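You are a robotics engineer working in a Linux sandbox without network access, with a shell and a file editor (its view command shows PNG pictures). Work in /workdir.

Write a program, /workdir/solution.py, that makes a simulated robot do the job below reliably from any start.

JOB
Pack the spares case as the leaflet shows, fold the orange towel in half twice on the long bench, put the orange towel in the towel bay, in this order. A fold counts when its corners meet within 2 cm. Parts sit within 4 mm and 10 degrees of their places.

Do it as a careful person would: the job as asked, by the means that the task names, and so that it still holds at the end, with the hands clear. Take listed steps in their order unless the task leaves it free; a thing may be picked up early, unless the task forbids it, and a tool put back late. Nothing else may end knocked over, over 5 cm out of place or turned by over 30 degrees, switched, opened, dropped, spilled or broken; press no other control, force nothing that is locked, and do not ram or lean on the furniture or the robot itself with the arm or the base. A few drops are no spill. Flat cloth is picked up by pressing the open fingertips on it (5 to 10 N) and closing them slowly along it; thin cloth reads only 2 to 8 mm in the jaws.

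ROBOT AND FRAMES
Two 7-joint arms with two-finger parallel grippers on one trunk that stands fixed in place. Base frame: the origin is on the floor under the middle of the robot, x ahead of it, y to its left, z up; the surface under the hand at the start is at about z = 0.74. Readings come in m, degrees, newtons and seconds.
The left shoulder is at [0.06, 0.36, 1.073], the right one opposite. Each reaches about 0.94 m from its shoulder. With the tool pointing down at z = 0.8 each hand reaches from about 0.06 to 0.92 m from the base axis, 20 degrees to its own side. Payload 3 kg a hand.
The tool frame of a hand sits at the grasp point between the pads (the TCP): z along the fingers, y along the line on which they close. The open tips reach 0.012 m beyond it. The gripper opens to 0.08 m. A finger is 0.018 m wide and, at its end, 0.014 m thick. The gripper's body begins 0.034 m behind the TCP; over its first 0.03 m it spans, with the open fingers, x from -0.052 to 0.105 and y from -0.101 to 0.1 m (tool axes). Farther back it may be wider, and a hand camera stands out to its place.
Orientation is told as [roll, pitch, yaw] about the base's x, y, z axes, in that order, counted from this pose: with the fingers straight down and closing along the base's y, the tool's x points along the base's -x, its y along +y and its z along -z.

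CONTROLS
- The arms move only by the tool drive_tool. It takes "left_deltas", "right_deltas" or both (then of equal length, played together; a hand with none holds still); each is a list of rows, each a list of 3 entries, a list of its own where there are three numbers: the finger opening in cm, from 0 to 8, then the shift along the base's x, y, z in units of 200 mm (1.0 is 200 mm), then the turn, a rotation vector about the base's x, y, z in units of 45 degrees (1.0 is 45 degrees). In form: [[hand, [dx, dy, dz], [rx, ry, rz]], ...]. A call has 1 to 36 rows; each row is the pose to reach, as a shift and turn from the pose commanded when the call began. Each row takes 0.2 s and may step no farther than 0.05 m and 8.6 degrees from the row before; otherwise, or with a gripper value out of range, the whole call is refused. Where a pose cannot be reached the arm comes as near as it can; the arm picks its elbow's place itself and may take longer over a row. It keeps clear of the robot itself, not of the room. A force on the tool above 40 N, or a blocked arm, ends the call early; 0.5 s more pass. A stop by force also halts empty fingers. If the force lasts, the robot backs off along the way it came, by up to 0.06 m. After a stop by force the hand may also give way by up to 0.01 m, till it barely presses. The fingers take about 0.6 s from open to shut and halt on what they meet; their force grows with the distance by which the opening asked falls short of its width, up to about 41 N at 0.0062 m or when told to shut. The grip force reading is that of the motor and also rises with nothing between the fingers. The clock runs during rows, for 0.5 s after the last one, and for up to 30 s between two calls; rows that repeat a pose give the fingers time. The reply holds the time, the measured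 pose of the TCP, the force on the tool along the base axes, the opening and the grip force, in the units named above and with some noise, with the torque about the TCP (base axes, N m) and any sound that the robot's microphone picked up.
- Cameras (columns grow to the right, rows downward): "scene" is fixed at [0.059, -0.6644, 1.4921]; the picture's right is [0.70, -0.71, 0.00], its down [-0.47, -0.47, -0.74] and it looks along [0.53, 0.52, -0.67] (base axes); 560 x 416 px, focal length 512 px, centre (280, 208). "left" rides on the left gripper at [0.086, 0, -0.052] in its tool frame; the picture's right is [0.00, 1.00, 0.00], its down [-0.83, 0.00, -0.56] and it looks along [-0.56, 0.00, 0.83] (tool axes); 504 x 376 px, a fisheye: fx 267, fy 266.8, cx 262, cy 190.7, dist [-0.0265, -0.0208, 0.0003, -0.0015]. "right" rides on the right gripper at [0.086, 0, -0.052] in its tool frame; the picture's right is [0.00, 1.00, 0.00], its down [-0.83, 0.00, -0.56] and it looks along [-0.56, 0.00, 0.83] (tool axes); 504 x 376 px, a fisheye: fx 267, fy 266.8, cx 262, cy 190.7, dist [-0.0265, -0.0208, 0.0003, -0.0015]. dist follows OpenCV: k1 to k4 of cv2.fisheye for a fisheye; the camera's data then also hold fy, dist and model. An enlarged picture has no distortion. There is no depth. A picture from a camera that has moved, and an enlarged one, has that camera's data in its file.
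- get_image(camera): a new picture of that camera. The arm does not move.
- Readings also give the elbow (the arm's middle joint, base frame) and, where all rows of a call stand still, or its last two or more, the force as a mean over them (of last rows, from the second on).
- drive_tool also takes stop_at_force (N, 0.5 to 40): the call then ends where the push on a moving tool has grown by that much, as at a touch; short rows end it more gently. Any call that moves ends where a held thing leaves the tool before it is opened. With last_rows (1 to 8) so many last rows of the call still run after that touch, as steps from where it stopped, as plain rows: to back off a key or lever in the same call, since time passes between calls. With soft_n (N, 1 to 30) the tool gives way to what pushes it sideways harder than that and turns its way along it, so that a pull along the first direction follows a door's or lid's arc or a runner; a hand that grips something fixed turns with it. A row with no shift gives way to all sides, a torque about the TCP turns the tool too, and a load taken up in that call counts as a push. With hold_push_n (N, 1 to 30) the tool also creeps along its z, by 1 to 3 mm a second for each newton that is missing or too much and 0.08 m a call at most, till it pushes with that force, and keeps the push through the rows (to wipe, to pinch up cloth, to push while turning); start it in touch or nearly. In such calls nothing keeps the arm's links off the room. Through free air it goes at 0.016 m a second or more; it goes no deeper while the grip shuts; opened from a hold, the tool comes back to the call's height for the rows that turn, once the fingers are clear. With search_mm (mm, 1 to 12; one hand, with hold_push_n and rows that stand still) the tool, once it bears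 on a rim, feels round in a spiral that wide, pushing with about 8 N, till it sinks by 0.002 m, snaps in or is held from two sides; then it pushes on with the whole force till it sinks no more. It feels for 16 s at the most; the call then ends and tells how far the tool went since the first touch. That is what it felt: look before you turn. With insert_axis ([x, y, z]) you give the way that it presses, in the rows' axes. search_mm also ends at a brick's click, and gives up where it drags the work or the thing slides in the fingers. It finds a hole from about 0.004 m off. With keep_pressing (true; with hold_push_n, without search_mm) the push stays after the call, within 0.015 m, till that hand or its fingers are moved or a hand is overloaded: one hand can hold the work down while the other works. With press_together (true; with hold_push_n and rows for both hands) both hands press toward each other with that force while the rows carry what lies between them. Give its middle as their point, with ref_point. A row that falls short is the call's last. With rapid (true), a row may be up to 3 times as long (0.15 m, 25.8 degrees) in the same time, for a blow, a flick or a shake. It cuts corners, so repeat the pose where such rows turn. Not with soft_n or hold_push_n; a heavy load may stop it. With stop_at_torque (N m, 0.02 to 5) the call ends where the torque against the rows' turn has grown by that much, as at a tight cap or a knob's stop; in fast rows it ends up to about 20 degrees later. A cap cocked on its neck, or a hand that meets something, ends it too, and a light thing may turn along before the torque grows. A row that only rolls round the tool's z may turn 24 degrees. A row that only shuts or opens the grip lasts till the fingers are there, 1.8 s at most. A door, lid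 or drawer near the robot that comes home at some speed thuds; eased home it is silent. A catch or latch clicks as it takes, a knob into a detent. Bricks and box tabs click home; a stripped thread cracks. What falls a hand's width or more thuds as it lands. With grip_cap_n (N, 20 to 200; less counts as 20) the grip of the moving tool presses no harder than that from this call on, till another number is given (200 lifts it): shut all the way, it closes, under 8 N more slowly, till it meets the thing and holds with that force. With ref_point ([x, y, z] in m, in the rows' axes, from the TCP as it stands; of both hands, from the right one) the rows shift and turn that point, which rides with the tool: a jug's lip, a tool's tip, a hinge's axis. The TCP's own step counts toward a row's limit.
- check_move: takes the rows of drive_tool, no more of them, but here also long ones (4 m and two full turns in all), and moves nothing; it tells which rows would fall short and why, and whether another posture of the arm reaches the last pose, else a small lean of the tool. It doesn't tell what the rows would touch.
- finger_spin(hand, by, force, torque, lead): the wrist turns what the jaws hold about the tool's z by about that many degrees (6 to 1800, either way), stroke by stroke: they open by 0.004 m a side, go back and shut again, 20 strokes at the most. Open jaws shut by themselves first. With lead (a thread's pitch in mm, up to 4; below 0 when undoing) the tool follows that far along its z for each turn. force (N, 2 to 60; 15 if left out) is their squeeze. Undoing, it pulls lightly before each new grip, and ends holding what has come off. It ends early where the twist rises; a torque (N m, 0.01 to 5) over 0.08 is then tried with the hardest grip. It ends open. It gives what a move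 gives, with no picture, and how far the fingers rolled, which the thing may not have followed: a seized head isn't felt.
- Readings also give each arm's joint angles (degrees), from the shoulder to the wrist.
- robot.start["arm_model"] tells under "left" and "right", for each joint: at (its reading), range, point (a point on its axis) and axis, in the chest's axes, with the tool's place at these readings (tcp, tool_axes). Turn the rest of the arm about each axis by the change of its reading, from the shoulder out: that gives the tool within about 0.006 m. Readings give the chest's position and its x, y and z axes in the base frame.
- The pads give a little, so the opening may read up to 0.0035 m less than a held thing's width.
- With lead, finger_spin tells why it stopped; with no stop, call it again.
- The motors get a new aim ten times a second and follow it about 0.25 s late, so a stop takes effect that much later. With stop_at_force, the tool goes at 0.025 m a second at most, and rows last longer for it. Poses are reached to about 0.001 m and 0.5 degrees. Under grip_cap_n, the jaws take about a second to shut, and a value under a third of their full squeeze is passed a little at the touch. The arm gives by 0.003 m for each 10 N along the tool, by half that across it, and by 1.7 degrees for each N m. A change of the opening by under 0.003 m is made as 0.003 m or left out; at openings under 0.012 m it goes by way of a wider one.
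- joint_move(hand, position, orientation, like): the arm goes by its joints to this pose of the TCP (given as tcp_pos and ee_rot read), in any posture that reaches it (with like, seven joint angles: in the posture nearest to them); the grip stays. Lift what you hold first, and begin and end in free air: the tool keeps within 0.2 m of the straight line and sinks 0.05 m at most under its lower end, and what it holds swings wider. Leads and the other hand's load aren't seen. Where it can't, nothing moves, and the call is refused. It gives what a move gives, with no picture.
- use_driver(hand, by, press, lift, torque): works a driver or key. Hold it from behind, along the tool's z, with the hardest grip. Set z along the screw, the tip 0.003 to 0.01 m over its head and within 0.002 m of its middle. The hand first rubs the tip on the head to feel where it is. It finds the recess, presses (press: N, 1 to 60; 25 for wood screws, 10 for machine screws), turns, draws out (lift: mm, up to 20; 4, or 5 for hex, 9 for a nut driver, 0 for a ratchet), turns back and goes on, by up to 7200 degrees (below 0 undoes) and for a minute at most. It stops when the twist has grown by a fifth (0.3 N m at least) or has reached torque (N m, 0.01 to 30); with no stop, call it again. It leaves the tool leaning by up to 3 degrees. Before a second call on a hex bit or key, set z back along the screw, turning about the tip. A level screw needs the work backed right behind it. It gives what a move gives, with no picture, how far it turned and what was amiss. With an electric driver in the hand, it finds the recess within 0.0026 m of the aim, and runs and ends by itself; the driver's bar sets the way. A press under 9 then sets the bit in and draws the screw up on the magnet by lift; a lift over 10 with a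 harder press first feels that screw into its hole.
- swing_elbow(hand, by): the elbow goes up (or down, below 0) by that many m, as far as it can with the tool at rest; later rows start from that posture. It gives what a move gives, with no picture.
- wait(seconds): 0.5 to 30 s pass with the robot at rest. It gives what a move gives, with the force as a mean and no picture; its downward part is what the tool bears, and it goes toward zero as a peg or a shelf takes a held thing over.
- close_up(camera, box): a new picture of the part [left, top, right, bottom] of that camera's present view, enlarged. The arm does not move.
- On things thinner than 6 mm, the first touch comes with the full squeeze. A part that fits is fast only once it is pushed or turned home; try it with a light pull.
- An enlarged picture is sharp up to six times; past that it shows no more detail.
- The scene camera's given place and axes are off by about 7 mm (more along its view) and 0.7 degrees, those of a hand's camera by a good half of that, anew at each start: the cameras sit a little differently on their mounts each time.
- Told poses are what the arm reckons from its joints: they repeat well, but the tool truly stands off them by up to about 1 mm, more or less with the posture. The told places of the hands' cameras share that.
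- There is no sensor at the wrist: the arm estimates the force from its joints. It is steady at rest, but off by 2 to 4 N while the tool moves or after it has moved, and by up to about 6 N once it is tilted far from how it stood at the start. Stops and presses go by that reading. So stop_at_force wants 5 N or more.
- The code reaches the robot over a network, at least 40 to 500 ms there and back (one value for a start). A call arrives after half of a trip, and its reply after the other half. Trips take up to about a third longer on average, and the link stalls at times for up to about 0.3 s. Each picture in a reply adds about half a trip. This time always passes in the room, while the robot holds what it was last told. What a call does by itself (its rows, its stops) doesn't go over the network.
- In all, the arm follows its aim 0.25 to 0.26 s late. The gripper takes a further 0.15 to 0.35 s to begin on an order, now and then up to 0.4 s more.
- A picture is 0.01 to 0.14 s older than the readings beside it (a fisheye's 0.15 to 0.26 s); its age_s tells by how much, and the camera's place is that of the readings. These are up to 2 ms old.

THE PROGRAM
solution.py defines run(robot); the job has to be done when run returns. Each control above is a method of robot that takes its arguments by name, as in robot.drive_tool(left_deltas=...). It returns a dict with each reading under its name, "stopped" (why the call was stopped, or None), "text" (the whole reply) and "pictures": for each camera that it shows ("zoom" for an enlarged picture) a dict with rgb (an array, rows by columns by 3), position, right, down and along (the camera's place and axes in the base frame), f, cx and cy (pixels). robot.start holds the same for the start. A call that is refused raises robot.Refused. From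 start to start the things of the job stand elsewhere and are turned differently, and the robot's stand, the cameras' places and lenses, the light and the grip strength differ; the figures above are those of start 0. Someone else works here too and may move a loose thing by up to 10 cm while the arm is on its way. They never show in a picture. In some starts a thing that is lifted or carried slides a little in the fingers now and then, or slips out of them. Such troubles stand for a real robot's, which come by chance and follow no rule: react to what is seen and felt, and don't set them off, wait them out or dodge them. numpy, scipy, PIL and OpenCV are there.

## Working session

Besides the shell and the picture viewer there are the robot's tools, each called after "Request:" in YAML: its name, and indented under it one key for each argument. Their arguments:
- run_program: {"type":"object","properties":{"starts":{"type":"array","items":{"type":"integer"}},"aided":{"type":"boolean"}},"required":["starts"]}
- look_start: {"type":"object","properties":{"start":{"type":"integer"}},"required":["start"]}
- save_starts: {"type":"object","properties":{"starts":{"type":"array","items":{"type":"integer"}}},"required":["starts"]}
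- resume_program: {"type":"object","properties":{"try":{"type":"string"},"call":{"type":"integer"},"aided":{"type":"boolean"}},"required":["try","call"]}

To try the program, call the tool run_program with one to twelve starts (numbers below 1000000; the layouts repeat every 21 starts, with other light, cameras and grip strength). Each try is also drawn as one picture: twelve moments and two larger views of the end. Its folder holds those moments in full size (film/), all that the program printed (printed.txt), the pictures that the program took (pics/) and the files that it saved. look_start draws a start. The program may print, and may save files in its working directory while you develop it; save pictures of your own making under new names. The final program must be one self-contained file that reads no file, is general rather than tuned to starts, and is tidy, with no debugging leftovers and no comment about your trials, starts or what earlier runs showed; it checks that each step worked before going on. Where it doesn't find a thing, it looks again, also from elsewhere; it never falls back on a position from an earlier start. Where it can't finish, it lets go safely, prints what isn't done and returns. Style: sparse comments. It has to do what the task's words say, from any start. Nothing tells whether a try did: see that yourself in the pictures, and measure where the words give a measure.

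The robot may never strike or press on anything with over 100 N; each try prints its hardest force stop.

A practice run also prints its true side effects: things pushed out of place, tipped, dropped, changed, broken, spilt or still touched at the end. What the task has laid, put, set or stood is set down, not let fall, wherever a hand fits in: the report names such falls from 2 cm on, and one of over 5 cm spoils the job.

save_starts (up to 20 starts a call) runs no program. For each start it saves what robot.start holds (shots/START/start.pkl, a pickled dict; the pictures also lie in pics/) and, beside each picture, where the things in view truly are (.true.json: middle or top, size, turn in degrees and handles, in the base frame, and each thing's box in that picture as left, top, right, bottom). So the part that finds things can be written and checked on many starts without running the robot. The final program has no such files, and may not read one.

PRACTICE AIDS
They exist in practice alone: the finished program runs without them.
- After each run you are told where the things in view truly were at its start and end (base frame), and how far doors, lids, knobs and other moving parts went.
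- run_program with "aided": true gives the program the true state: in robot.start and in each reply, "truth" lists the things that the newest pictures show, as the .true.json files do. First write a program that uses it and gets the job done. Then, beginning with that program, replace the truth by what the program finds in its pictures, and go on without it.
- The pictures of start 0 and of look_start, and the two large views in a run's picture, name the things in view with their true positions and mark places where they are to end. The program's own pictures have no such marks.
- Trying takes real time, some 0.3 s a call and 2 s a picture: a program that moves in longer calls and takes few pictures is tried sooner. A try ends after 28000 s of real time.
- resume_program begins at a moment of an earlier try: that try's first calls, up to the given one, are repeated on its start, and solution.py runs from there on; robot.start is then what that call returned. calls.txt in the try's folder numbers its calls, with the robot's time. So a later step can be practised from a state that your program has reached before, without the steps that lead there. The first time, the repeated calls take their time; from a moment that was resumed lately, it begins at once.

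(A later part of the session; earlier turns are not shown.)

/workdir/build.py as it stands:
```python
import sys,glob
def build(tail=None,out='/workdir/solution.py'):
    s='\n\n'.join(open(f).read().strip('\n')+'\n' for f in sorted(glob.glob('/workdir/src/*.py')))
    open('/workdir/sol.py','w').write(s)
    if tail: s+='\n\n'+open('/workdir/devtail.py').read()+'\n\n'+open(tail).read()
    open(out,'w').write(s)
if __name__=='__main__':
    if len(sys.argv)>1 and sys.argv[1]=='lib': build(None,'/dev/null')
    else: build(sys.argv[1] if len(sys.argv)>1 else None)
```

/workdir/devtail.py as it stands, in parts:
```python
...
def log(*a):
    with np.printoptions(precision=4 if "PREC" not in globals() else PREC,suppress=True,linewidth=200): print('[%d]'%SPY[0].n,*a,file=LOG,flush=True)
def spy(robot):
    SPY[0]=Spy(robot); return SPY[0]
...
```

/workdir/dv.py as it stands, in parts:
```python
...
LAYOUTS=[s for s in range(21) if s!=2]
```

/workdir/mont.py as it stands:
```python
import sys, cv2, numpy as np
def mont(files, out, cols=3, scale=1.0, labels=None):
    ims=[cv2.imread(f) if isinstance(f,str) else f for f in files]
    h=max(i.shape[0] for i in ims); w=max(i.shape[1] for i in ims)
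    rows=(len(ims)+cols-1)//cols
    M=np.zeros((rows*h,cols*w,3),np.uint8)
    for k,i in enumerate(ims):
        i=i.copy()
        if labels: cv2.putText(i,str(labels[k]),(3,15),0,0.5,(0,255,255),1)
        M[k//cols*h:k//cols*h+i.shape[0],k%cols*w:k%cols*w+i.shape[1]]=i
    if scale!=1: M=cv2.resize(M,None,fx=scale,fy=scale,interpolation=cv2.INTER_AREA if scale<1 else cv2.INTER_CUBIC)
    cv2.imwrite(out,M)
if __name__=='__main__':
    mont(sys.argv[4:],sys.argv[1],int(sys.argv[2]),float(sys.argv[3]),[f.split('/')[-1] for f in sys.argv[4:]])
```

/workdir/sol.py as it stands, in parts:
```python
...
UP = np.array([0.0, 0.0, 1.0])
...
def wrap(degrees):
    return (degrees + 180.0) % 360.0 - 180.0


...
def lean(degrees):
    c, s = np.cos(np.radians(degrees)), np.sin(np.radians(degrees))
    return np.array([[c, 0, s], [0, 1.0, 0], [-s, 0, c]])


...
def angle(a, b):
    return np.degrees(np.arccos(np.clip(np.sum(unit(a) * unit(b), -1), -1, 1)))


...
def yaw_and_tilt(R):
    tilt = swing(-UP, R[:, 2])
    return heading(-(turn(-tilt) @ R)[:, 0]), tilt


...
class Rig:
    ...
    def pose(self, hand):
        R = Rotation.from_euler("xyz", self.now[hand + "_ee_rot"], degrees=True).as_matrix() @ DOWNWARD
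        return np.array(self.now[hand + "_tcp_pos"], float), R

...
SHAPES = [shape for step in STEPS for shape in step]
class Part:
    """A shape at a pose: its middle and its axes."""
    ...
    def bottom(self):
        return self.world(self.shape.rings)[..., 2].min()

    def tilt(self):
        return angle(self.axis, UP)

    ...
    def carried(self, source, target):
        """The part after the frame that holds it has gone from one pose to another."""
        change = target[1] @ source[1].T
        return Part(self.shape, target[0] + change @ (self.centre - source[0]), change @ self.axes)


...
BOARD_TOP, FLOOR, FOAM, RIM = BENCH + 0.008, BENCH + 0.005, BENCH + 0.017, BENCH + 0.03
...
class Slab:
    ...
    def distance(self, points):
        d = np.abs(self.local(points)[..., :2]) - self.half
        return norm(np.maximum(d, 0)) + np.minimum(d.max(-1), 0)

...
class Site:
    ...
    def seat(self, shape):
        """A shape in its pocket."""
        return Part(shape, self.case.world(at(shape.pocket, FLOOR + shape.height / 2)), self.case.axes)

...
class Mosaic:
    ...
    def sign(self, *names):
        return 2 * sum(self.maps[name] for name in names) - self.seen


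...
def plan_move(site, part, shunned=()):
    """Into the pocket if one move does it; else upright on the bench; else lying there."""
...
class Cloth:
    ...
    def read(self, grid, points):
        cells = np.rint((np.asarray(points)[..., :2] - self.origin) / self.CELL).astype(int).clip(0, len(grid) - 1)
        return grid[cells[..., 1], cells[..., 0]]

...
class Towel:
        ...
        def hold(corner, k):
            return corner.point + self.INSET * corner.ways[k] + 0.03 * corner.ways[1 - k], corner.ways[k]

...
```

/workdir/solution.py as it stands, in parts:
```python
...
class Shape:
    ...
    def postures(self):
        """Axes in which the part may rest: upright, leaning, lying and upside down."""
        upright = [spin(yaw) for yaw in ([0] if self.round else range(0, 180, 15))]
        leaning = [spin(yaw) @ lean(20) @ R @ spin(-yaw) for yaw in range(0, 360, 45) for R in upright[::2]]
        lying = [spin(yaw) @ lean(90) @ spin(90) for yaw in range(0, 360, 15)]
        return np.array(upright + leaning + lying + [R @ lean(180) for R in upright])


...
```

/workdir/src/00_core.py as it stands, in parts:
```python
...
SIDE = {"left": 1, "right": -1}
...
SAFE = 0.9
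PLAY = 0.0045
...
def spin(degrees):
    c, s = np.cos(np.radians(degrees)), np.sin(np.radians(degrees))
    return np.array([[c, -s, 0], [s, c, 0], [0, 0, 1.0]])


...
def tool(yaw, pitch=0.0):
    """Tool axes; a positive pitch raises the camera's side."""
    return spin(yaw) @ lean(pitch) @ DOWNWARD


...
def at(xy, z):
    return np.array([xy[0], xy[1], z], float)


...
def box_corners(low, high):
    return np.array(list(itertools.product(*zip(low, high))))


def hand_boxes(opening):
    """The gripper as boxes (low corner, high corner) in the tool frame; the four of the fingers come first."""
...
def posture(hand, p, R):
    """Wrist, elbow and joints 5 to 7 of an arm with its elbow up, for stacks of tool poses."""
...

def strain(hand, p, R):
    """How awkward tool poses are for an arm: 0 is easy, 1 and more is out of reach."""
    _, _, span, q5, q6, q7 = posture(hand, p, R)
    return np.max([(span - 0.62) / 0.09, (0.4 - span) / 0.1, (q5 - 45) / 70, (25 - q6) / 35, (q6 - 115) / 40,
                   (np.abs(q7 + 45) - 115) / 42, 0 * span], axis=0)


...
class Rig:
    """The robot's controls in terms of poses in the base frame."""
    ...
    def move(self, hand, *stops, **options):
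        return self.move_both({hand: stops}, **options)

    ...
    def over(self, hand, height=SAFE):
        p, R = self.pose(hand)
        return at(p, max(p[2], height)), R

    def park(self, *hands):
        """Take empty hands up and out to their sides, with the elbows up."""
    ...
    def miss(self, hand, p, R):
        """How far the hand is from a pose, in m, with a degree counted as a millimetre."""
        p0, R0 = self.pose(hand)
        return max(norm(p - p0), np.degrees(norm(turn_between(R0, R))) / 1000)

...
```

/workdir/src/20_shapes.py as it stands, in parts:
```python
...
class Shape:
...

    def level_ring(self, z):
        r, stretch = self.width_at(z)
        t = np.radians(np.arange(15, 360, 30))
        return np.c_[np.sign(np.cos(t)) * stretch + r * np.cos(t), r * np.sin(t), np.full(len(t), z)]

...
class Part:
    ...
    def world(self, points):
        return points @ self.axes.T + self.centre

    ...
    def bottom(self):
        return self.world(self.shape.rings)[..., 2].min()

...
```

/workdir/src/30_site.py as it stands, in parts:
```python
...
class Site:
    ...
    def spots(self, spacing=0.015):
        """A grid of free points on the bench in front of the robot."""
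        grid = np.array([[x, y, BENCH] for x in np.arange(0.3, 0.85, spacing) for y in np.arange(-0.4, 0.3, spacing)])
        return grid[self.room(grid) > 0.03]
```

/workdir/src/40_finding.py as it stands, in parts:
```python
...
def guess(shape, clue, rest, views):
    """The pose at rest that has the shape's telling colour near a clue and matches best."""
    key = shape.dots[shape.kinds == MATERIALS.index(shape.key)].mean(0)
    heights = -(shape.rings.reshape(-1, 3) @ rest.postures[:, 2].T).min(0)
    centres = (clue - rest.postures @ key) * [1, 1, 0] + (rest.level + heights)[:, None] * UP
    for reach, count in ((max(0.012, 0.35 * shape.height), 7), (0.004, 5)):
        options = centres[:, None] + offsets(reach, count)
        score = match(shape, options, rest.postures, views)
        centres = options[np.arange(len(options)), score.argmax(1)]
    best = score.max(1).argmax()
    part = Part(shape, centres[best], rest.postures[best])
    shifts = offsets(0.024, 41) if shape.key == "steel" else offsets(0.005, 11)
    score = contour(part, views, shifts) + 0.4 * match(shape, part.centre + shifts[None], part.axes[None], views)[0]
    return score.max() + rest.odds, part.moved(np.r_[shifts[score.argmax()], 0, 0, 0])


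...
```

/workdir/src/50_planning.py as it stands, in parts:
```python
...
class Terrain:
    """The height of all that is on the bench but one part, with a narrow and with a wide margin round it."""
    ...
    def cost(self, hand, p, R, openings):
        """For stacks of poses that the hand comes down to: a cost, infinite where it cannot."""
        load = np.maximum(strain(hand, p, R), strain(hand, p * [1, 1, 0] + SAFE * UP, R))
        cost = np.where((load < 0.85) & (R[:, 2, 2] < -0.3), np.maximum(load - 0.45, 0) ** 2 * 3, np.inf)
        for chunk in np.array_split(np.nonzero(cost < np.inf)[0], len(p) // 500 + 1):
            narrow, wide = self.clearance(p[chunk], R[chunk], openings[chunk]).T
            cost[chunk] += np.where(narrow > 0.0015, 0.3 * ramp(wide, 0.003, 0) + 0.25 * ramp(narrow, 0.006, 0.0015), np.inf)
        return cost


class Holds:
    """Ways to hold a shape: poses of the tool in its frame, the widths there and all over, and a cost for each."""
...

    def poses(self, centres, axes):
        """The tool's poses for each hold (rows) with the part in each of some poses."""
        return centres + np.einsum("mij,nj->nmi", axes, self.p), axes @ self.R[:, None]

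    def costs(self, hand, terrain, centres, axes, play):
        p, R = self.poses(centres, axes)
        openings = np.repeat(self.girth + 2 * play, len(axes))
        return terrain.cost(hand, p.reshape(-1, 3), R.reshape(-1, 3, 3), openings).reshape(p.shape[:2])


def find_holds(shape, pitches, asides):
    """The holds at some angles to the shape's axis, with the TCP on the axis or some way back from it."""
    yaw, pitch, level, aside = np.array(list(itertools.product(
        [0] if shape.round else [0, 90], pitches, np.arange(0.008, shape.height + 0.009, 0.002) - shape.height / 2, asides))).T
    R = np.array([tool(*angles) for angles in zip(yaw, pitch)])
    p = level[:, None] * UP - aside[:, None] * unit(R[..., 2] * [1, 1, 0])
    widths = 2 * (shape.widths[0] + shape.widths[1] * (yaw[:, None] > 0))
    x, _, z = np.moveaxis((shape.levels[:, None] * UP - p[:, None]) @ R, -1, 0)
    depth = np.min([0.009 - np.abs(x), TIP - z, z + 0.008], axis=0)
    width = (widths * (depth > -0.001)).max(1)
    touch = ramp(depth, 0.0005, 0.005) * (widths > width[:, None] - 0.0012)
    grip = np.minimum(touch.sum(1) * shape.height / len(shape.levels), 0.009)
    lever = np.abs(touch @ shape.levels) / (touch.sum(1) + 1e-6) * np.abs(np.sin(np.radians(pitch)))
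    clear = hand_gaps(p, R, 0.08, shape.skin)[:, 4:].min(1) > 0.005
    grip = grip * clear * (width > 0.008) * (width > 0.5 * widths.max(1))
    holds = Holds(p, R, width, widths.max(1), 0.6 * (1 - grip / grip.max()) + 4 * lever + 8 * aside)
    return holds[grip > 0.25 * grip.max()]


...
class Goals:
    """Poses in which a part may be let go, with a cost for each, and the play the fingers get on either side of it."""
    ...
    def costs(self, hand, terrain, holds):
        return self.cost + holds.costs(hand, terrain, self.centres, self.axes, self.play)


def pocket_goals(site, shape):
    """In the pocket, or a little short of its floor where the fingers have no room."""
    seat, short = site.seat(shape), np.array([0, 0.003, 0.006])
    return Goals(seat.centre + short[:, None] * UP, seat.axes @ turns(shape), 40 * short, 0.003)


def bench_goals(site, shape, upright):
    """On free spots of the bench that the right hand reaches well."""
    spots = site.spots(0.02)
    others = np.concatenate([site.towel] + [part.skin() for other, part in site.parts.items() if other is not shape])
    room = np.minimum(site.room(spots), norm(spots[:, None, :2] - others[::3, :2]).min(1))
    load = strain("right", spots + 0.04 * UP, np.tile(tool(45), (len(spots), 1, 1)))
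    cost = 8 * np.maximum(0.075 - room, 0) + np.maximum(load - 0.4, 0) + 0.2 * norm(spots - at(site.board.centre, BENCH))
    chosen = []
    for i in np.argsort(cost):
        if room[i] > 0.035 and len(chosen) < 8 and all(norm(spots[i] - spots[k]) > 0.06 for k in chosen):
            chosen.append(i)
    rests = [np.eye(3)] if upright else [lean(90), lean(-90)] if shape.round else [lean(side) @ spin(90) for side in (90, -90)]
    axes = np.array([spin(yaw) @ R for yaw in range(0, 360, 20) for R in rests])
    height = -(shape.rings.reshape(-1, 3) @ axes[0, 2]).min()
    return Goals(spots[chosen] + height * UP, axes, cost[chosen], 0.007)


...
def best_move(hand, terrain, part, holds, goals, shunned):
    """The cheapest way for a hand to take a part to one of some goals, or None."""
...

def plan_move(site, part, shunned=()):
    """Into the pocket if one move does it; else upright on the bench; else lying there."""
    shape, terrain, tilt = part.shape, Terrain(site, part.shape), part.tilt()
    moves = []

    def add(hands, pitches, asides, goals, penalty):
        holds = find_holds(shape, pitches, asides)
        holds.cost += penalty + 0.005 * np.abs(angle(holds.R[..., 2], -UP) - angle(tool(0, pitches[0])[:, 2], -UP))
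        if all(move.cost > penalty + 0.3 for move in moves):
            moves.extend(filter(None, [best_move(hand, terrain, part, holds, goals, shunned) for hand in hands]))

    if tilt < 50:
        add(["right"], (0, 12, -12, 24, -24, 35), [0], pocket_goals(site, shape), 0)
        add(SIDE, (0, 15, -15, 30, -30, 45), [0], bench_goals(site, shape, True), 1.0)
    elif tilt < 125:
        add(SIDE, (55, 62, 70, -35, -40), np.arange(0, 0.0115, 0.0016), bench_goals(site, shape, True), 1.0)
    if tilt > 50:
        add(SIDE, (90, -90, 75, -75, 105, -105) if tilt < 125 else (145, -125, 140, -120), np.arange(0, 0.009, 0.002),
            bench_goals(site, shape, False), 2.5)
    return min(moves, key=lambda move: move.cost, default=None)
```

```bash
cd /workdir && cat > tmp/p1.py <<'E'
import sys; sys.path.insert(0,'/workdir')
from dv import *
from sol import *
import time
F=pickle.load(open('tmp/found.pkl','rb')); S=pickle.load(open('tmp/sites.pkl','rb')); tot=0; N=0
for s in ([int(a) for a in sys.argv[1:]] or LAYOUTS):
    site=S[s][1]; site.parts={sh:Part(sh,*F[s][sh.name]) for sh in SHAPES}; line=[]; t=time.time()
    for sh in SHAPES:
        w=sh.name.split()[-1][:4] if sh.key!='orange' else 'seal'; w+=':'
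        for k in range(4):
            part=site.parts[sh]
            if sh.key=='blue' and part.tilt()>90: part=Part(sh,part.centre,part.axes@lean(180))
            m=plan_move(site,part); N+=1
            if not m: w+='NONE(%.0f)<<<'%part.tilt(); site.parts[sh]=site.seat(sh); break
            new=part.carried(m.pose,m.goal); site.parts[sh]=new; done=site.case.distance(new.centre)<0
            phi=angle(m.hold.R[0][:,2],-UP)*np.sign(m.hold.R[0][2,0])
            w+='%s%+.0f/%.2f'%(m.hand[0].upper(),phi,m.cost%1 if 0 else m.cost)+('d%d'%round((new.bottom()-FLOOR)*1000) if done and new.bottom()>FLOOR+.001 else '')+('' if done else '>')
            if len(sys.argv)>1: print(sh.name,m.hand,np.round(m.hold.p[0]*1000+[0,0,sh.height*500]),np.round(m.pose[0],3),round(yaw_and_tilt(m.pose[1])[0]),np.round(m.goal[0],3),round(yaw_and_tilt(m.goal[1])[0]), round(wrap(yaw_and_tilt(m.goal[1])[0]-site.case.yaw)))
            if done: site.parts[sh]=site.seat(sh); break
        line.append(w)
    print(s,' '.join(line),'%.1fs'%(time.time()-t))
print(N)
E
python3 tmp/p1.py
```

```text
0 spoo:R+24/0.67d6 seal:R+70/2.47>R+0/0.00 pot:R+24/0.56d6 mout:L-40/1.73>R+12/0.48 beac:R-12/0.61 bott:R+35/0.26 inse:R+0/0.24d6 stop:R+0/0.01 nipp:R-12/0.33 batt:R-12/0.09 4.4s
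1 spoo:R+0/0.76d6 seal:L-90/2.57>L+70/2.58>R+0/0.00 pot:R-24/0.51d6 mout:R+0/0.45 beac:R+0/0.00 bott:L+90/2.58>L+90/2.58>L+90/2.58>L+90/2.58> inse:L+55/1.46>R+12/0.40d6 stop:L-75/2.71>L-40/1.57>R+12/0.17 nipp:R+12/0.11 batt:R-24/0.18 21.1s
3 spoo:R+24/0.91d6 seal:R-24/0.19 pot:R+35/0.94d6 mout:L-40/1.89>R+0/0.32 beac:R-24/0.17 bott:R+0/0.02 inse:R+55/1.38>R+24/0.47d6 stop:R-12/0.17 nipp:L+0/1.03>R+24/0.18 batt:R-12/0.07 4.5s
4 spoo:R-12/0.78d6 seal:R+35/0.45 pot:R-24/0.63d6 mout:L+0/1.36>R+35/0.91 beac:R+0/0.00 bott:R+35/0.74 inse:R+0/0.25d6 stop:L-125/3.24>R+70/1.99>R+35/0.31 nipp:R+35/0.66 batt:R-24/0.18 4.7s
5 spoo:R-24/0.66d6 seal:R+0/0.00 pot:R+24/0.54d6 mout:R-24/0.53 beac:R-24/0.12 bott:R-24/0.13 inse:R+55/1.43>R+0/0.24d6 stop:R+0/0.00 nipp:R+0/0.00 batt:L+70/1.41>R+0/0.00 5.9s
6 spoo:R+24/0.91d6 seal:R+0/0.00 pot:R-24/0.51d6 mout:L+70/1.93>R+0/0.35 beac:R-24/0.12 bott:R-24/0.14 inse:L-30/1.23>R+0/0.24d6 stop:R+0/0.02 nipp:R+0/0.00 batt:R+0/0.00 3.3s
7 spoo:R+0/0.74d6 seal:R-12/0.08 pot:L+0/1.06>R+0/0.52d6 mout:R+0/0.33 beac:R+35/0.26 bott:R-12/0.09 inse:R-12/0.64d6 stop:R-12/0.21 nipp:R+24/0.36 batt:R+35/0.34 3.3s
8 spoo:R+24/1.14d6 seal:R+0/0.00 pot:R+24/0.52d6 mout:R+12/0.51 beac:R-12/0.06 bott:R+0/0.00 inse:R+0/0.24d6 stop:R+0/0.01 nipp:R+0/0.00 batt:R+0/0.00 3.0s
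9 spoo:R+24/0.70d6 seal:R+0/0.00 pot:R+24/0.53d6 mout:L-90/3.10>R+70/1.78>R+0/0.35 beac:R+35/0.28 bott:L+0/1.03>R+0/0.00 inse:R+24/0.52d6 stop:R-12/0.19 nipp:R-40/1.91>R+0/0.00 batt:L+0/1.03>R+0/0.00 5.3s
10 spoo:R+24/0.68d6 seal:R+90/2.57>R+62/1.29>R+0/0.00 pot:R+24/0.50d6 mout:L-40/1.95>R+0/0.32 beac:R+0/0.00 bott:L+70/1.22>R+0/0.00 inse:R+0/0.28d6 stop:R+0/0.00 nipp:R+0/0.00 batt:L+90/2.77>L+90/2.72>L+90/2.72>L+90/2.72> 20.7s
11 spoo:R+24/0.67d6 seal:R-12/0.08 pot:R+24/0.53d6 mout:R+0/0.35 beac:R+62/1.30>R+0/0.00 bott:R+0/0.00 inse:L-90/2.60>L-90/2.60>L-90/2.60>L-90/2.60> stop:R+0/0.00 nipp:R+0/0.00 batt:R-24/0.20 8.1s
12 spoo:R+24/0.73d6 seal:R+0/0.01 pot:R-24/0.52d6 mout:R+0/0.32 beac:R+62/1.60>R+0/0.00 bott:R+0/0.00 inse:R+0/0.24d6 stop:R+0/0.00 nipp:L-90/2.80>R+90/2.86>R+90/2.86>R+90/2.86> batt:R-40/1.50>R+0/0.00 11.5s
13 spoo:R+24/0.67d6 seal:R+0/0.06 pot:R+24/0.54d6 mout:R+0/0.35 beac:R-24/0.15 bott:R-24/0.25 inse:L+0/1.04>R+0/0.25d6 stop:R-40/1.22>R+0/0.00 nipp:R+90/2.82>L-40/1.90>R+0/0.00 batt:R+35/0.21 6.4s
14 spoo:R+24/0.66d6 seal:R+0/0.00 pot:R+0/0.53d6 mout:R+0/0.34 beac:R+12/0.07 bott:R+0/0.00 inse:R+0/0.36d6 stop:L-90/2.59>R+90/2.59>R+90/2.59>R+90/2.59> nipp:R+24/0.15 batt:R+0/0.00 6.9s
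15 spoo:R+24/0.69d6 seal:R+55/1.14>R+12/0.07 pot:R-24/0.56d6 mout:R+0/0.40 beac:R+35/0.26 bott:R+0/0.00 inse:R+0/0.24d6 stop:R+0/0.00 nipp:R+0/0.00 batt:R+0/0.00 4.9s
16 spoo:R+0/0.74d6 seal:R+0/0.00 pot:R+24/0.52d6 mout:R+0/0.32 beac:L+55/1.28>R+0/0.00 bott:R+0/0.00 inse:R-35/1.54>R+0/0.24d6 stop:L-35/1.29>R+0/0.00 nipp:R+0/0.00 batt:R+0/0.00 5.2s
17 spoo:R+0/0.74d6 seal:R+0/0.00 pot:R+0/0.52d6 mout:L-15/1.55>R+12/0.45 beac:R+12/0.07 bott:R-24/0.14 inse:L-90/2.60>L-90/2.60>L-90/2.60>L-90/2.60> stop:R-24/0.50d6 nipp:R+24/0.17 batt:L+70/1.45>R+24/0.18 12.7s
18 spoo:R+35/0.86d6 seal:R-24/0.15 pot:R+0/0.53d6 mout:R+12/0.58 beac:R+35/0.19 bott:R-24/0.17 inse:L-35/1.68>R+35/0.57d6 stop:R+24/0.32d3 nipp:R+35/0.73 batt:R+0/0.04 5.2s
19 spoo:R+0/0.74d6 seal:R+0/0.00 pot:R-12/0.56d6 mout:R-12/0.55 beac:R-24/0.14 bott:R+12/0.07 inse:L+55/1.47>R-12/0.71d6 stop:R-24/0.44d6 nipp:L+90/2.86>L+90/2.86>L+90/2.86>L+90/2.86> batt:R-24/0.15 11.1s
20 spoo:R+12/0.97d6 seal:L+55/1.17>R+12/0.07 pot:R-12/0.62d6 mout:R+24/0.85 beac:R+24/0.13 bott:R+24/0.15 inse:L+0/1.05>L+0/1.05>L+0/1.05>L+0/1.05> stop:L-125/3.28>L+90/2.58>L-40/1.81>L+0/1.03> nipp:R+35/0.54d6 batt:R+24/0.60 9.9s
270
```

```bash
cd /workdir && python3 -c "
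import pickle
s=pickle.load(open('shots/20/start.pkl','rb'))
print([j['range'] for j in s['arm_model']['right']['joints']] if 'joints' in s['arm_model']['right'] else s['arm_model']['right'])
"; cat > exp_r1.py <<'E'
def run(robot):
    robot=spy(robot); rig=Rig(robot); rig.park('left')
    for xy,yaw,pitch in (((.40,-.44),165,0),((.35,-.44),165,0),((.35,-.44),-15,0),((.32,-.44),-15,0),((.32,-.36),75,0),((.30,-.36),0,0),((.33,-.5),160,12),((.5,-.3),0,0),((.35,-.44),-15,12),((.55,0),40,0)):
        R=tool(yaw,pitch); t=rig.now['time_s']
        for z in (.9,.83):
            st=rig.move('right',(at(xy,z),R),rest=1); p=at(xy,z)
            log(xy,yaw,pitch,z,st,'miss %.4f'%rig.miss('right',p,R),'span %.3f'%posture('right',p,R)[2],'strain %.2f'%strain('right',p,R),rig.now['right_joint angles'],rig.now['right_wrist_force'],round(rig.now['time_s']-t,1))
        rig.move('right',rig.over('right'))
E
python3 build.py exp_r1.py
```

```text
{'at': [-9.49, -10.84, 0.17, 137.74, 0.04, 53.13, -9.34], 'range': [[-164.0, 164.0], [-99.0, 99.0], [-164.0, 164.0], [6.0, 174.0], [-164.0, 164.0], [-33.0, 179.0], [-209.0, 119.0]], 'point': [[0.06, -0.36, 0.0], [0.06, -0.36, 0.0], [0.0014, -0.3502, 0.3104], [0.0814, -0.3633, 0.3259], [0.4332, -0.4212, 0.1613], [0.4332, -0.4212, 0.1613], [0.52, -0.4354, 0.0542]], 'axis': [[0.0, 0.0, 1.0], [0.1648, 0.9863, 0.0], [-0.1854, 0.031, 0.9822], [0.1619, 0.9868, -0.0006], [0.7891, -0.1298, -0.6004], [0.1623, 0.9867, 0.0], [-0.0006, 0.0001, -1.0]], 'slides': [False, False, False, False, False, False, False], 'tcp': [0.52, -0.4354, -0.0458], 'tool_axes': [[-1.0, 0.0, 0.0006], [0.0, 1.0, 0.0001], [-0.0006, 0.0001, -1.0]]}
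```

Request:
run_program:
  starts: [20]
  aided: true

```text
start 20: the program ran to its end; ended at 58 s after 31 calls; force stops 0; side effects: none; picture: runs/054_start20/film.png
truly, at the start (base frame, m): yellow spares case middle [0.492, -0.475, 0.755], turned -105.0 degrees; green grease pot middle [0.532, 0.025, 0.764], turned -109.0 degrees; orange seal pot middle [0.547, 0.196, 0.755], turned 177.0 degrees; blue line spool middle [0.611, 0.088, 0.761], turned -12.0 degrees; teal defog bottle middle [0.336, 0.15, 0.782], turned -8.0 degrees; marker beacon middle [0.376, 0.053, 0.779], turned -7.0 degrees; black valve stopper middle [0.44, -0.06, 0.755], turned 80.0 degrees; brass valve insert middle [0.509, 0.095, 0.76], turned 169.0 degrees; pink mouthpiece middle [0.389, 0.129, 0.767], turned -138.0 degrees; purple torch battery middle [0.336, 0.041, 0.78], turned 166.0 degrees; inflator nipple middle [0.474, 0.151, 0.769], turned -112.0 degrees; orange towel middle [0.572, -0.168, 0.759], its own corners [[0.54, -0.219, 0.743], [0.482, -0.135, 0.743], [0.52, -0.126, 0.779], [0.696, -0.255, 0.743]], 36% lying open; long bench top [0.649, -0.74, 0.74], turned -90.0 degrees; towel bay top [0.571, -0.496, 0.745], turned -105.0 degrees; spares board middle [0.464, 0.086, 0.748], turned -96.0 degrees; spares leaflet middle [0.855, -0.294, 0.873], turned -103.0 degrees
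truly, at the end (base frame, m): yellow spares case middle [0.492, -0.475, 0.755], turned -105.0 degrees; green grease pot middle [0.532, 0.025, 0.764], turned -109.0 degrees; orange seal pot middle [0.547, 0.196, 0.755], turned 177.0 degrees; blue line spool middle [0.611, 0.088, 0.761], turned -12.0 degrees; teal defog bottle middle [0.336, 0.15, 0.782], turned -8.0 degrees; marker beacon middle [0.376, 0.053, 0.779], turned -7.0 degrees; black valve stopper middle [0.44, -0.06, 0.755], turned 80.0 degrees; brass valve insert middle [0.509, 0.095, 0.76], turned 169.0 degrees; pink mouthpiece middle [0.389, 0.129, 0.767], turned -138.0 degrees; purple torch battery middle [0.336, 0.041, 0.78], turned 166.0 degrees; inflator nipple middle [0.474, 0.151, 0.769], turned -112.0 degrees; orange towel middle [0.572, -0.168, 0.759], its own corners [[0.54, -0.219, 0.743], [0.482, -0.135, 0.743], [0.52, -0.126, 0.779], [0.696, -0.255, 0.743]], 36% lying open; long bench top [0.649, -0.74, 0.74], turned -90.0 degrees; towel bay top [0.571, -0.496, 0.745], turned -105.0 degrees; spares board middle [0.464, 0.086, 0.748], turned -96.0 degrees; spares leaflet middle [0.855, -0.294, 0.873], turned -103.0 degrees
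```

```bash
cd /workdir && cat runs/054*/log.txt
```

```text
[2] (0.4, -0.44) 165 0 0.9 None miss 0.0003 span 0.263 strain 1.37 [8.5, -16.1, -24.9, 164.9, -13.0, 30.2, -169.2] [-0.6, 0.5, -0.4] 5.3
[3] (0.4, -0.44) 165 0 0.83 None miss 0.0005 span 0.264 strain 1.36 [14.5, 0.6, -27.4, 164.8, 1.2, 14.9, -179.1] [-0.3, -0.9, -1.4] 6.7
[5] (0.35, -0.44) 165 0 0.9 None miss 0.0012 span 0.216 strain 1.84 [4.5, -25.8, -26.1, 172.8, -20.3, 32.2, -166.8] [0.4, 1.0, -1.3] 1.4
[6] (0.35, -0.44) 165 0 0.83 None miss 0.0005 span 0.216 strain 1.84 [10.6, -6.3, -30.9, 173.2, -15.4, 12.5, -170.3] [-0.1, 0.3, -0.6] 2.9
[8] (0.35, -0.44) -15 0 0.9 None miss 0.0004 span 0.216 strain 1.84 [-25.1, -24.7, 13.0, 173.6, 10.2, 30.7, -6.8] [0.2, -0.3, -1.5] 5.5
[9] (0.35, -0.44) -15 0 0.83 None miss 0.0008 span 0.216 strain 1.84 [-35.8, -5.9, 24.2, 173.2, 12.6, 12.3, -9.0] [0.5, 1.8, -0.6] 6.9
[11] (0.32, -0.44) -15 0 0.9 None miss 0.0005 span 0.187 strain 2.13 [-62.7, -50.1, 63.4, 173.8, 59.0, 53.0, -40.7] [1.0, 1.1, -1.4] 1.6
[12] (0.32, -0.44) -15 0 0.83 None miss 0.0008 span 0.188 strain 2.12 [-80.1, -32.4, 86.3, 171.5, 73.3, 34.2, -49.8] [0.2, 1.0, -1.2] 3.0
[14] (0.32, -0.36) 75 0 0.9 None miss 0.0003 span 0.175 strain 2.25 [-54.3, -80.2, 77.8, 173.7, 76.8, 81.4, -123.2] [0.1, 0.3, -1.8] 3.3
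[15] (0.32, -0.36) 75 0 0.83 None miss 0.0005 span 0.176 strain 2.24 [-58.2, -81.2, 97.5, 173.0, 96.5, 80.5, -126.2] [0.7, -0.6, 0.4] 4.7
[17] (0.3, -0.36) 0 0 0.9 out of reach miss 0.0448 span 0.156 strain 2.44 [-56.7, -98.7, 82.7, 173.9, 83.4, 99.7, -95.4] [1.0, 0.0, -1.3] 1.9
[18] (0.3, -0.36) 0 0 0.83 out of reach miss 0.0663 span 0.156 strain 2.44 [-56.9, -98.1, 84.0, 173.6, 84.3, 99.2, -91.9] [0.2, 0.1, 0.2] 2.9
[20] (0.33, -0.5) 160 12 0.9 out of reach miss 0.1120 span 0.176 strain 2.24 [-62.9, -98.7, 83.3, 173.8, 85.2, 98.2, -121.6] [0.0, 0.6, -0.9] 1.7
[21] (0.33, -0.5) 160 12 0.83 out of reach miss 0.1153 span 0.298 strain 1.53 [-65.6, -98.6, 86.0, 173.6, 88.3, 97.0, -136.0] [0.2, 2.3, 0.4] 2.9
[23] (0.5, -0.3) 0 0 0.9 None miss 0.0007 span 0.358 strain 0.42 [-81.9, -82.2, 86.4, 140.9, 82.3, 85.8, -42.5] [-0.2, 1.2, 0.1] 3.0
[24] (0.5, -0.3) 0 0 0.83 None miss 0.0005 span 0.358 strain 0.42 [-84.0, -79.9, 97.2, 140.3, 88.8, 78.1, -43.5] [0.2, 1.4, -0.1] 4.5
[26] (0.35, -0.44) -15 12 0.9 None miss 0.0006 span 0.262 strain 1.38 [-87.8, -76.6, 81.3, 158.8, 68.0, 88.2, -51.0] [1.1, 1.8, -0.7] 2.0
[27] (0.35, -0.44) -15 12 0.83 None miss 0.0006 span 0.259 strain 1.41 [-91.4, -75.6, 95.2, 158.4, 79.3, 82.1, -51.9] [0.6, 1.2, 0.3] 3.5
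[29] (0.55, 0) 40 0 0.9 None miss 0.0008 span 0.521 strain 0.00 [-77.6, -78.6, 92.5, 108.2, 79.8, 84.3, -44.8] [-0.6, 0.7, -0.9] 3.4
[30] (0.55, 0) 40 0 0.83 None miss 0.0004 span 0.521 strain 0.00 [-78.4, -82.4, 98.9, 108.4, 85.6, 79.0, -46.1] [-0.5, 1.3, -0.6] 4.9
```

```bash
cd /workdir
python3 - <<'E'
s=open('src/00_core.py').read()
s=s.replace('''def strain(hand, p, R):''','''def strain(hand, p, R, nearest=0.3):''').replace("(0.4 - span) / 0.1,","1 + (nearest - span) / 0.1,")
open('src/00_core.py','w').write(s)
s=open('src/50_planning.py').read()
s=s.replace("load = np.maximum(strain(hand, p, R), strain(hand, p * [1, 1, 0] + SAFE * UP, R))","load = np.maximum(strain(hand, p, R, 0.202), strain(hand, p * [1, 1, 0] + SAFE * UP, R, 0.202))")
s=s.replace('''    def poses(self, centres, axes):''','''    def above_bench(self, shape, axes):
        """Which holds keep the hand off the bench while the shape rests on it in some axes."""
        corners = np.concatenate([box_corners(*box) for box in hand_boxes(0.03)])
        lowest = self.p @ axes[2] + (axes[2] @ self.R @ corners.T).min(1)
        return lowest > 0.0015 - shape.depth(axes)

    def poses(self, centres, axes):''')
s=s.replace('''def bench_goals(site, shape, upright):
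    """On free spots of the bench that the right hand reaches well."""''','''def bench_goals(site, shape, postures):
    """On free spots of the bench that the right hand reaches well."""''')
s=s.replace('''    rests = [np.eye(3)] if upright else [lean(90), lean(-90)] if shape.round else [lean(side) @ spin(90) for side in (90, -90)]
    axes = np.array([spin(yaw) @ R for yaw in range(0, 360, 20) for R in rests])
    height = -(shape.rings.reshape(-1, 3) @ axes[0, 2]).min()
    return Goals(spots[chosen] + height * UP, axes, cost[chosen], 0.007)
''','''    axes = np.array([spin(yaw) @ R for yaw in range(0, 360, 20) for R in postures])
    return Goals(spots[chosen] + shape.depth(axes[0]) * UP, axes, cost[chosen], 0.007)
''')
a=s.index('def plan_move(')
s=s[:a]+'''def plan_move(site, part, shunned=()):
    """Into the pocket if one move does it; else upright on the bench; else lying there, ready to be set upright."""
    shape, terrain, tilt = part.shape, Terrain(site, part.shape), part.tilt()
    standing, lying = [np.eye(3)], [lean(side) @ spin(0 if shape.round else 90) for side in (90, -90)]

    def holds_for(postures, pitches, asides):
        holds = find_holds(shape, pitches, asides)
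        return holds[np.any([holds.above_bench(shape, axes) for axes in postures], axis=0)]

    def options():
        righting = holds_for(standing, (55, 62, 70, -35, -40), np.arange(0, 0.0115, 0.0016))
        if tilt < 50:
            yield 0, ["right"], holds_for(standing, (0, 12, -12, 24, -24, 35), [0]), pocket_goals(site, shape)
            yield 1, SIDE, holds_for(standing, (0, 15, -15, 30, -30, 45), [0]), bench_goals(site, shape, standing)
            return
        if tilt < 125:
            yield 0, SIDE, righting, bench_goals(site, shape, standing)
        goals = bench_goals(site, shape, lying)
        ready = righting[np.any([righting.above_bench(shape, axes) for axes in lying], axis=0)]
        ready = ready[np.argsort(ready.cost)[:16]]
        goals.cost += np.min([ready.costs(hand, terrain, goals.centres, goals.axes, PLAY) for hand in SIDE], axis=(0, 1))
        pitches = (90, -90, 75, -75, 105, -105) if tilt < 125 else (145, 140, -125, -120)
        yield 1.5, SIDE, holds_for(lying, pitches, np.arange(0, 0.009, 0.002)), goals

    best, least = None, np.inf
    for penalty, hands, holds, goals in options():
        for move in filter(None, [best_move(hand, terrain, part, holds, goals, shunned) for hand in hands]):
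            if move.cost + penalty < least:
                best, least = move, move.cost + penalty
        if least < 1.25:
            break
    return best
'''
s=s.replace("0.6 * (1 - grip / grip.max()) + 4 * lever + 8 * aside)","0.6 * (1 - grip / grip.max()) + 4 * lever + 8 * aside + 0.005 * slant)")
s=s.replace("    holds = Holds(p, R, width,","    slant = np.abs(pitch) * (np.abs(pitches).min() == 0)\n    holds = Holds(p, R, width,")
open('src/50_planning.py','w').write(s)
s=open('src/20_shapes.py').read()
s=s.replace('''    def level_ring(self, z):''','''    def depth(self, axes):
        """How far the shape reaches below its middle in some axes."""
        return -(self.rings.reshape(-1, 3) @ axes[2]).min()

    def level_ring(self, z):''')
s=s.replace("return self.world(self.shape.rings)[..., 2].min()","return self.centre[2] - self.shape.depth(self.axes)")
open('src/20_shapes.py','w').write(s)
s=open('src/40_finding.py').read()
s=s.replace("heights = -(shape.rings.reshape(-1, 3) @ rest.postures[:, 2].T).min(0)","heights = np.array([shape.depth(axes) for axes in rest.postures])")
open('src/40_finding.py','w').write(s)
E
python3 build.py lib; python3 tmp/p1.py; python3 tmp/p1.py 0
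```

```text
0 spoo:R+24/0.67d6 seal:R+70/1.39>R+0/0.00 pot:R+24/0.56d6 mout:L-40/0.65>R+0/0.33 beac:R-12/0.61 bott:R+35/0.26 inse:R+0/0.24d6 stop:R+0/0.01 nipp:R-12/0.33 batt:R-12/0.08 5.5s
1 spoo:R+0/0.76d6 seal:L-90/0.19>L-40/0.18>R+0/0.00 pot:R-24/0.51d6 mout:R-12/0.41 beac:R+0/0.00 bott:L+90/0.21>L+70/0.18>R+0/0.00 inse:L+55/0.44>R+0/0.24d6 stop:L+105/0.29>R+55/0.18>R+0/0.01 nipp:R+0/0.00 batt:R-24/0.16 11.2s
3 spoo:R+0/0.75d6 seal:R+24/0.19 pot:R+35/0.94d6 mout:L-35/0.81>R+0/0.32 beac:R-24/0.15 bott:R+0/0.00 inse:R+55/0.38>R+0/0.24d6 stop:R-12/0.17 nipp:L+0/0.03>R+0/0.01 batt:R-12/0.07 3.6s
4 spoo:R-12/0.78d6 seal:R+35/0.45 pot:R-24/0.52d6 mout:L+0/0.36>R+0/0.37 beac:R+0/0.00 bott:R+35/0.74 inse:R+0/0.24d6 stop:L-125/0.85>L-40/0.30>R+0/0.01 nipp:R+35/0.66 batt:R-24/0.15 3.9s
5 spoo:R+24/0.66d6 seal:R+0/0.00 pot:R+24/0.54d6 mout:R-24/0.53 beac:R-24/0.12 bott:R-24/0.13 inse:R+55/0.43>R+0/0.24d6 stop:R+0/0.00 nipp:R+0/0.00 batt:L+70/0.34>R+0/0.00 5.0s
6 spoo:R+24/0.91d6 seal:R+0/0.00 pot:R-24/0.51d6 mout:L+70/0.68>R+0/0.35 beac:R-24/0.12 bott:R-24/0.14 inse:L-30/0.23>R+0/0.24d6 stop:R+0/0.02 nipp:R+0/0.00 batt:R+0/0.00 3.4s
7 spoo:R+0/0.74d6 seal:R-12/0.08 pot:L+0/0.06>R+0/0.52d6 mout:R+0/0.33 beac:R+35/0.25 bott:R-12/0.07 inse:R+0/0.28d6 stop:R-12/0.18 nipp:R+24/0.36 batt:R+35/0.33 3.3s
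8 spoo:R+24/1.14d6 seal:R+0/0.00 pot:R+24/0.52d6 mout:R+12/0.51 beac:R-12/0.06 bott:R+0/0.00 inse:R+0/0.24d6 stop:R+0/0.01 nipp:R+0/0.00 batt:R+0/0.00 3.1s
9 spoo:R+24/0.70d6 seal:R+0/0.00 pot:R+24/0.53d6 mout:L-90/0.59>L-40/0.58>R+0/0.31 beac:R+35/0.28 bott:L+0/0.03>R+0/0.00 inse:R+24/0.52d6 stop:R-12/0.19 nipp:R-40/0.83>R+0/0.00 batt:L+0/0.03>R+0/0.00 5.7s
10 spoo:R+24/0.68d6 seal:R+70/0.66>R+0/0.00 pot:R+24/0.50d6 mout:L-35/0.86>R+0/0.32 beac:R+0/0.00 bott:L+70/0.14>R+0/0.00 inse:R+0/0.28d6 stop:R+0/0.00 nipp:R+0/0.00 batt:L+90/0.53>L+70/0.44>R+0/0.00 7.5s
11 spoo:R+24/0.67d6 seal:R-12/0.08 pot:R+24/0.53d6 mout:R+0/0.35 beac:R+70/0.23>R+0/0.00 bott:R+0/0.00 inse:L+90/0.15>R+55/0.57>R+0/0.24d6 stop:R+0/0.00 nipp:R+0/0.00 batt:R-24/0.20 5.3s
12 spoo:R+24/0.73d6 seal:R+0/0.01 pot:R-24/0.52d6 mout:R+0/0.32 beac:R+70/0.53>R+0/0.00 bott:R+0/0.00 inse:R+0/0.24d6 stop:R+0/0.00 nipp:L-90/0.53>L-40/0.82>R+0/0.00 batt:R-40/0.41>R+0/0.00 7.3s
13 spoo:R+24/0.67d6 seal:R+0/0.06 pot:R+24/0.54d6 mout:R+0/0.35 beac:R-24/0.15 bott:R-24/0.25 inse:L+0/0.04>R+0/0.25d6 stop:R-35/0.14>R+0/0.00 nipp:R+90/0.58>R+55/0.80>R+0/0.00 batt:R+35/0.21 5.8s
14 spoo:R+24/0.66d6 seal:R+0/0.00 pot:R+0/0.53d6 mout:R+0/0.34 beac:R+0/0.00 bott:R+0/0.00 inse:R+0/0.24d6 stop:R+90/0.23>R+55/0.18>R+0/0.01 nipp:R+0/0.00 batt:R+0/0.00 5.4s
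15 spoo:R+24/0.69d6 seal:R+55/0.14>R+12/0.07 pot:R-24/0.56d6 mout:R+0/0.40 beac:R+35/0.26 bott:R+0/0.00 inse:R+0/0.24d6 stop:R+0/0.00 nipp:R+0/0.00 batt:R+0/0.00 4.8s
16 spoo:R+0/0.74d6 seal:R+0/0.00 pot:R+24/0.52d6 mout:R+0/0.32 beac:L+70/0.23>R+0/0.00 bott:R+0/0.00 inse:R-35/0.44>R+0/0.24d6 stop:L-35/0.19>R+0/0.00 nipp:R+0/0.00 batt:R+0/0.00 4.5s
17 spoo:R+0/0.74d6 seal:R+0/0.00 pot:R+0/0.52d6 mout:R+12/0.73 beac:R+0/0.00 bott:R-12/0.07 inse:L+90/0.15>R+55/0.57>R+0/0.35d6 stop:R+0/0.13 nipp:R+0/0.03 batt:L+70/0.35>R+0/0.01 5.6s
18 spoo:R+24/0.67d6 seal:R+0/0.01 pot:R+0/0.53d6 mout:R-12/0.51 beac:R-12/0.06 bott:R-24/0.16 inse:L-35/0.58>R+0/0.36d6 stop:R+0/0.01 nipp:R-12/0.16 batt:R+0/0.00 3.8s
19 spoo:R+0/0.74d6 seal:R+0/0.00 pot:R-12/0.55d6 mout:R+0/0.34 beac:R-24/0.13 bott:R+0/0.00 inse:L+55/0.47>R+0/0.27d6 stop:R+0/0.05 nipp:L-90/0.60>L+62/0.82>R+0/0.00 batt:R-12/0.07 5.0s
20 spoo:R+0/0.74d6 seal:L-35/0.17>R+0/0.00 pot:R+0/0.52d6 mout:R+0/0.34 beac:R+0/0.02 bott:R+0/0.00 inse:R-12/0.43d6 stop:L-125/1.07>L-40/0.31>R-12/0.16 nipp:R-12/0.10 batt:R+12/0.07 5.7s
257
line spool right [ 0.  0. 34.] [0.369 0.164 0.783] -150 [ 0.565 -0.444  0.785] -136 -135
seal pot right [10.  0. 36.] [0.492 0.056 0.765] 94 [0.455 0.028 0.776] 120 121
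seal pot right [ 0.  0. 38.] [0.46  0.02  0.778] 60 [ 0.505 -0.443  0.783] 59 60
grease pot right [ 0.  0. 34.] [0.591 0.097 0.778] 94 [ 0.443 -0.441  0.785] -46 -45
mouthpiece left [-0. -8. 40.] [0.351 0.059 0.761] -106 [0.405 0.026 0.78 ] -130 -129
mouthpiece right [ 0.  0. 44.] [0.4   0.02  0.784] 50 [ 0.446 -0.497  0.789] 89 90
marker beacon right [ 0.  0. 44.] [0.615 0.226 0.794] 30 [ 0.566 -0.5    0.789] 29 30
defog bottle right [ 0.  0. 70.] [0.62  0.271 0.818] -135 [ 0.51  -0.499  0.815] -121 -120
valve insert right [ 0.  0. 24.] [0.376 0.247 0.771] 75 [ 0.527 -0.547  0.775] 74 75
valve stopper right [ 0.  0. 30.] [0.493 0.216 0.777] 75 [ 0.477 -0.546  0.775] 89 90
inflator nipple right [ 0.  0. 44.] [0.556 0.266 0.792] 90 [ 0.57  -0.548  0.789] 74 75
torch battery right [ 0.  0. 44.] [0.575 0.235 0.793] 45 [ 0.434 -0.545  0.789] 44 45
0 spoo:R+24/0.67d6 seal:R+70/1.39>R+0/0.00 pot:R+24/0.56d6 mout:L-40/0.65>R+0/0.33 beac:R-12/0.61 bott:R+35/0.26 inse:R+0/0.24d6 stop:R+0/0.01 nipp:R-12/0.33 batt:R-12/0.08 5.3s
12
```

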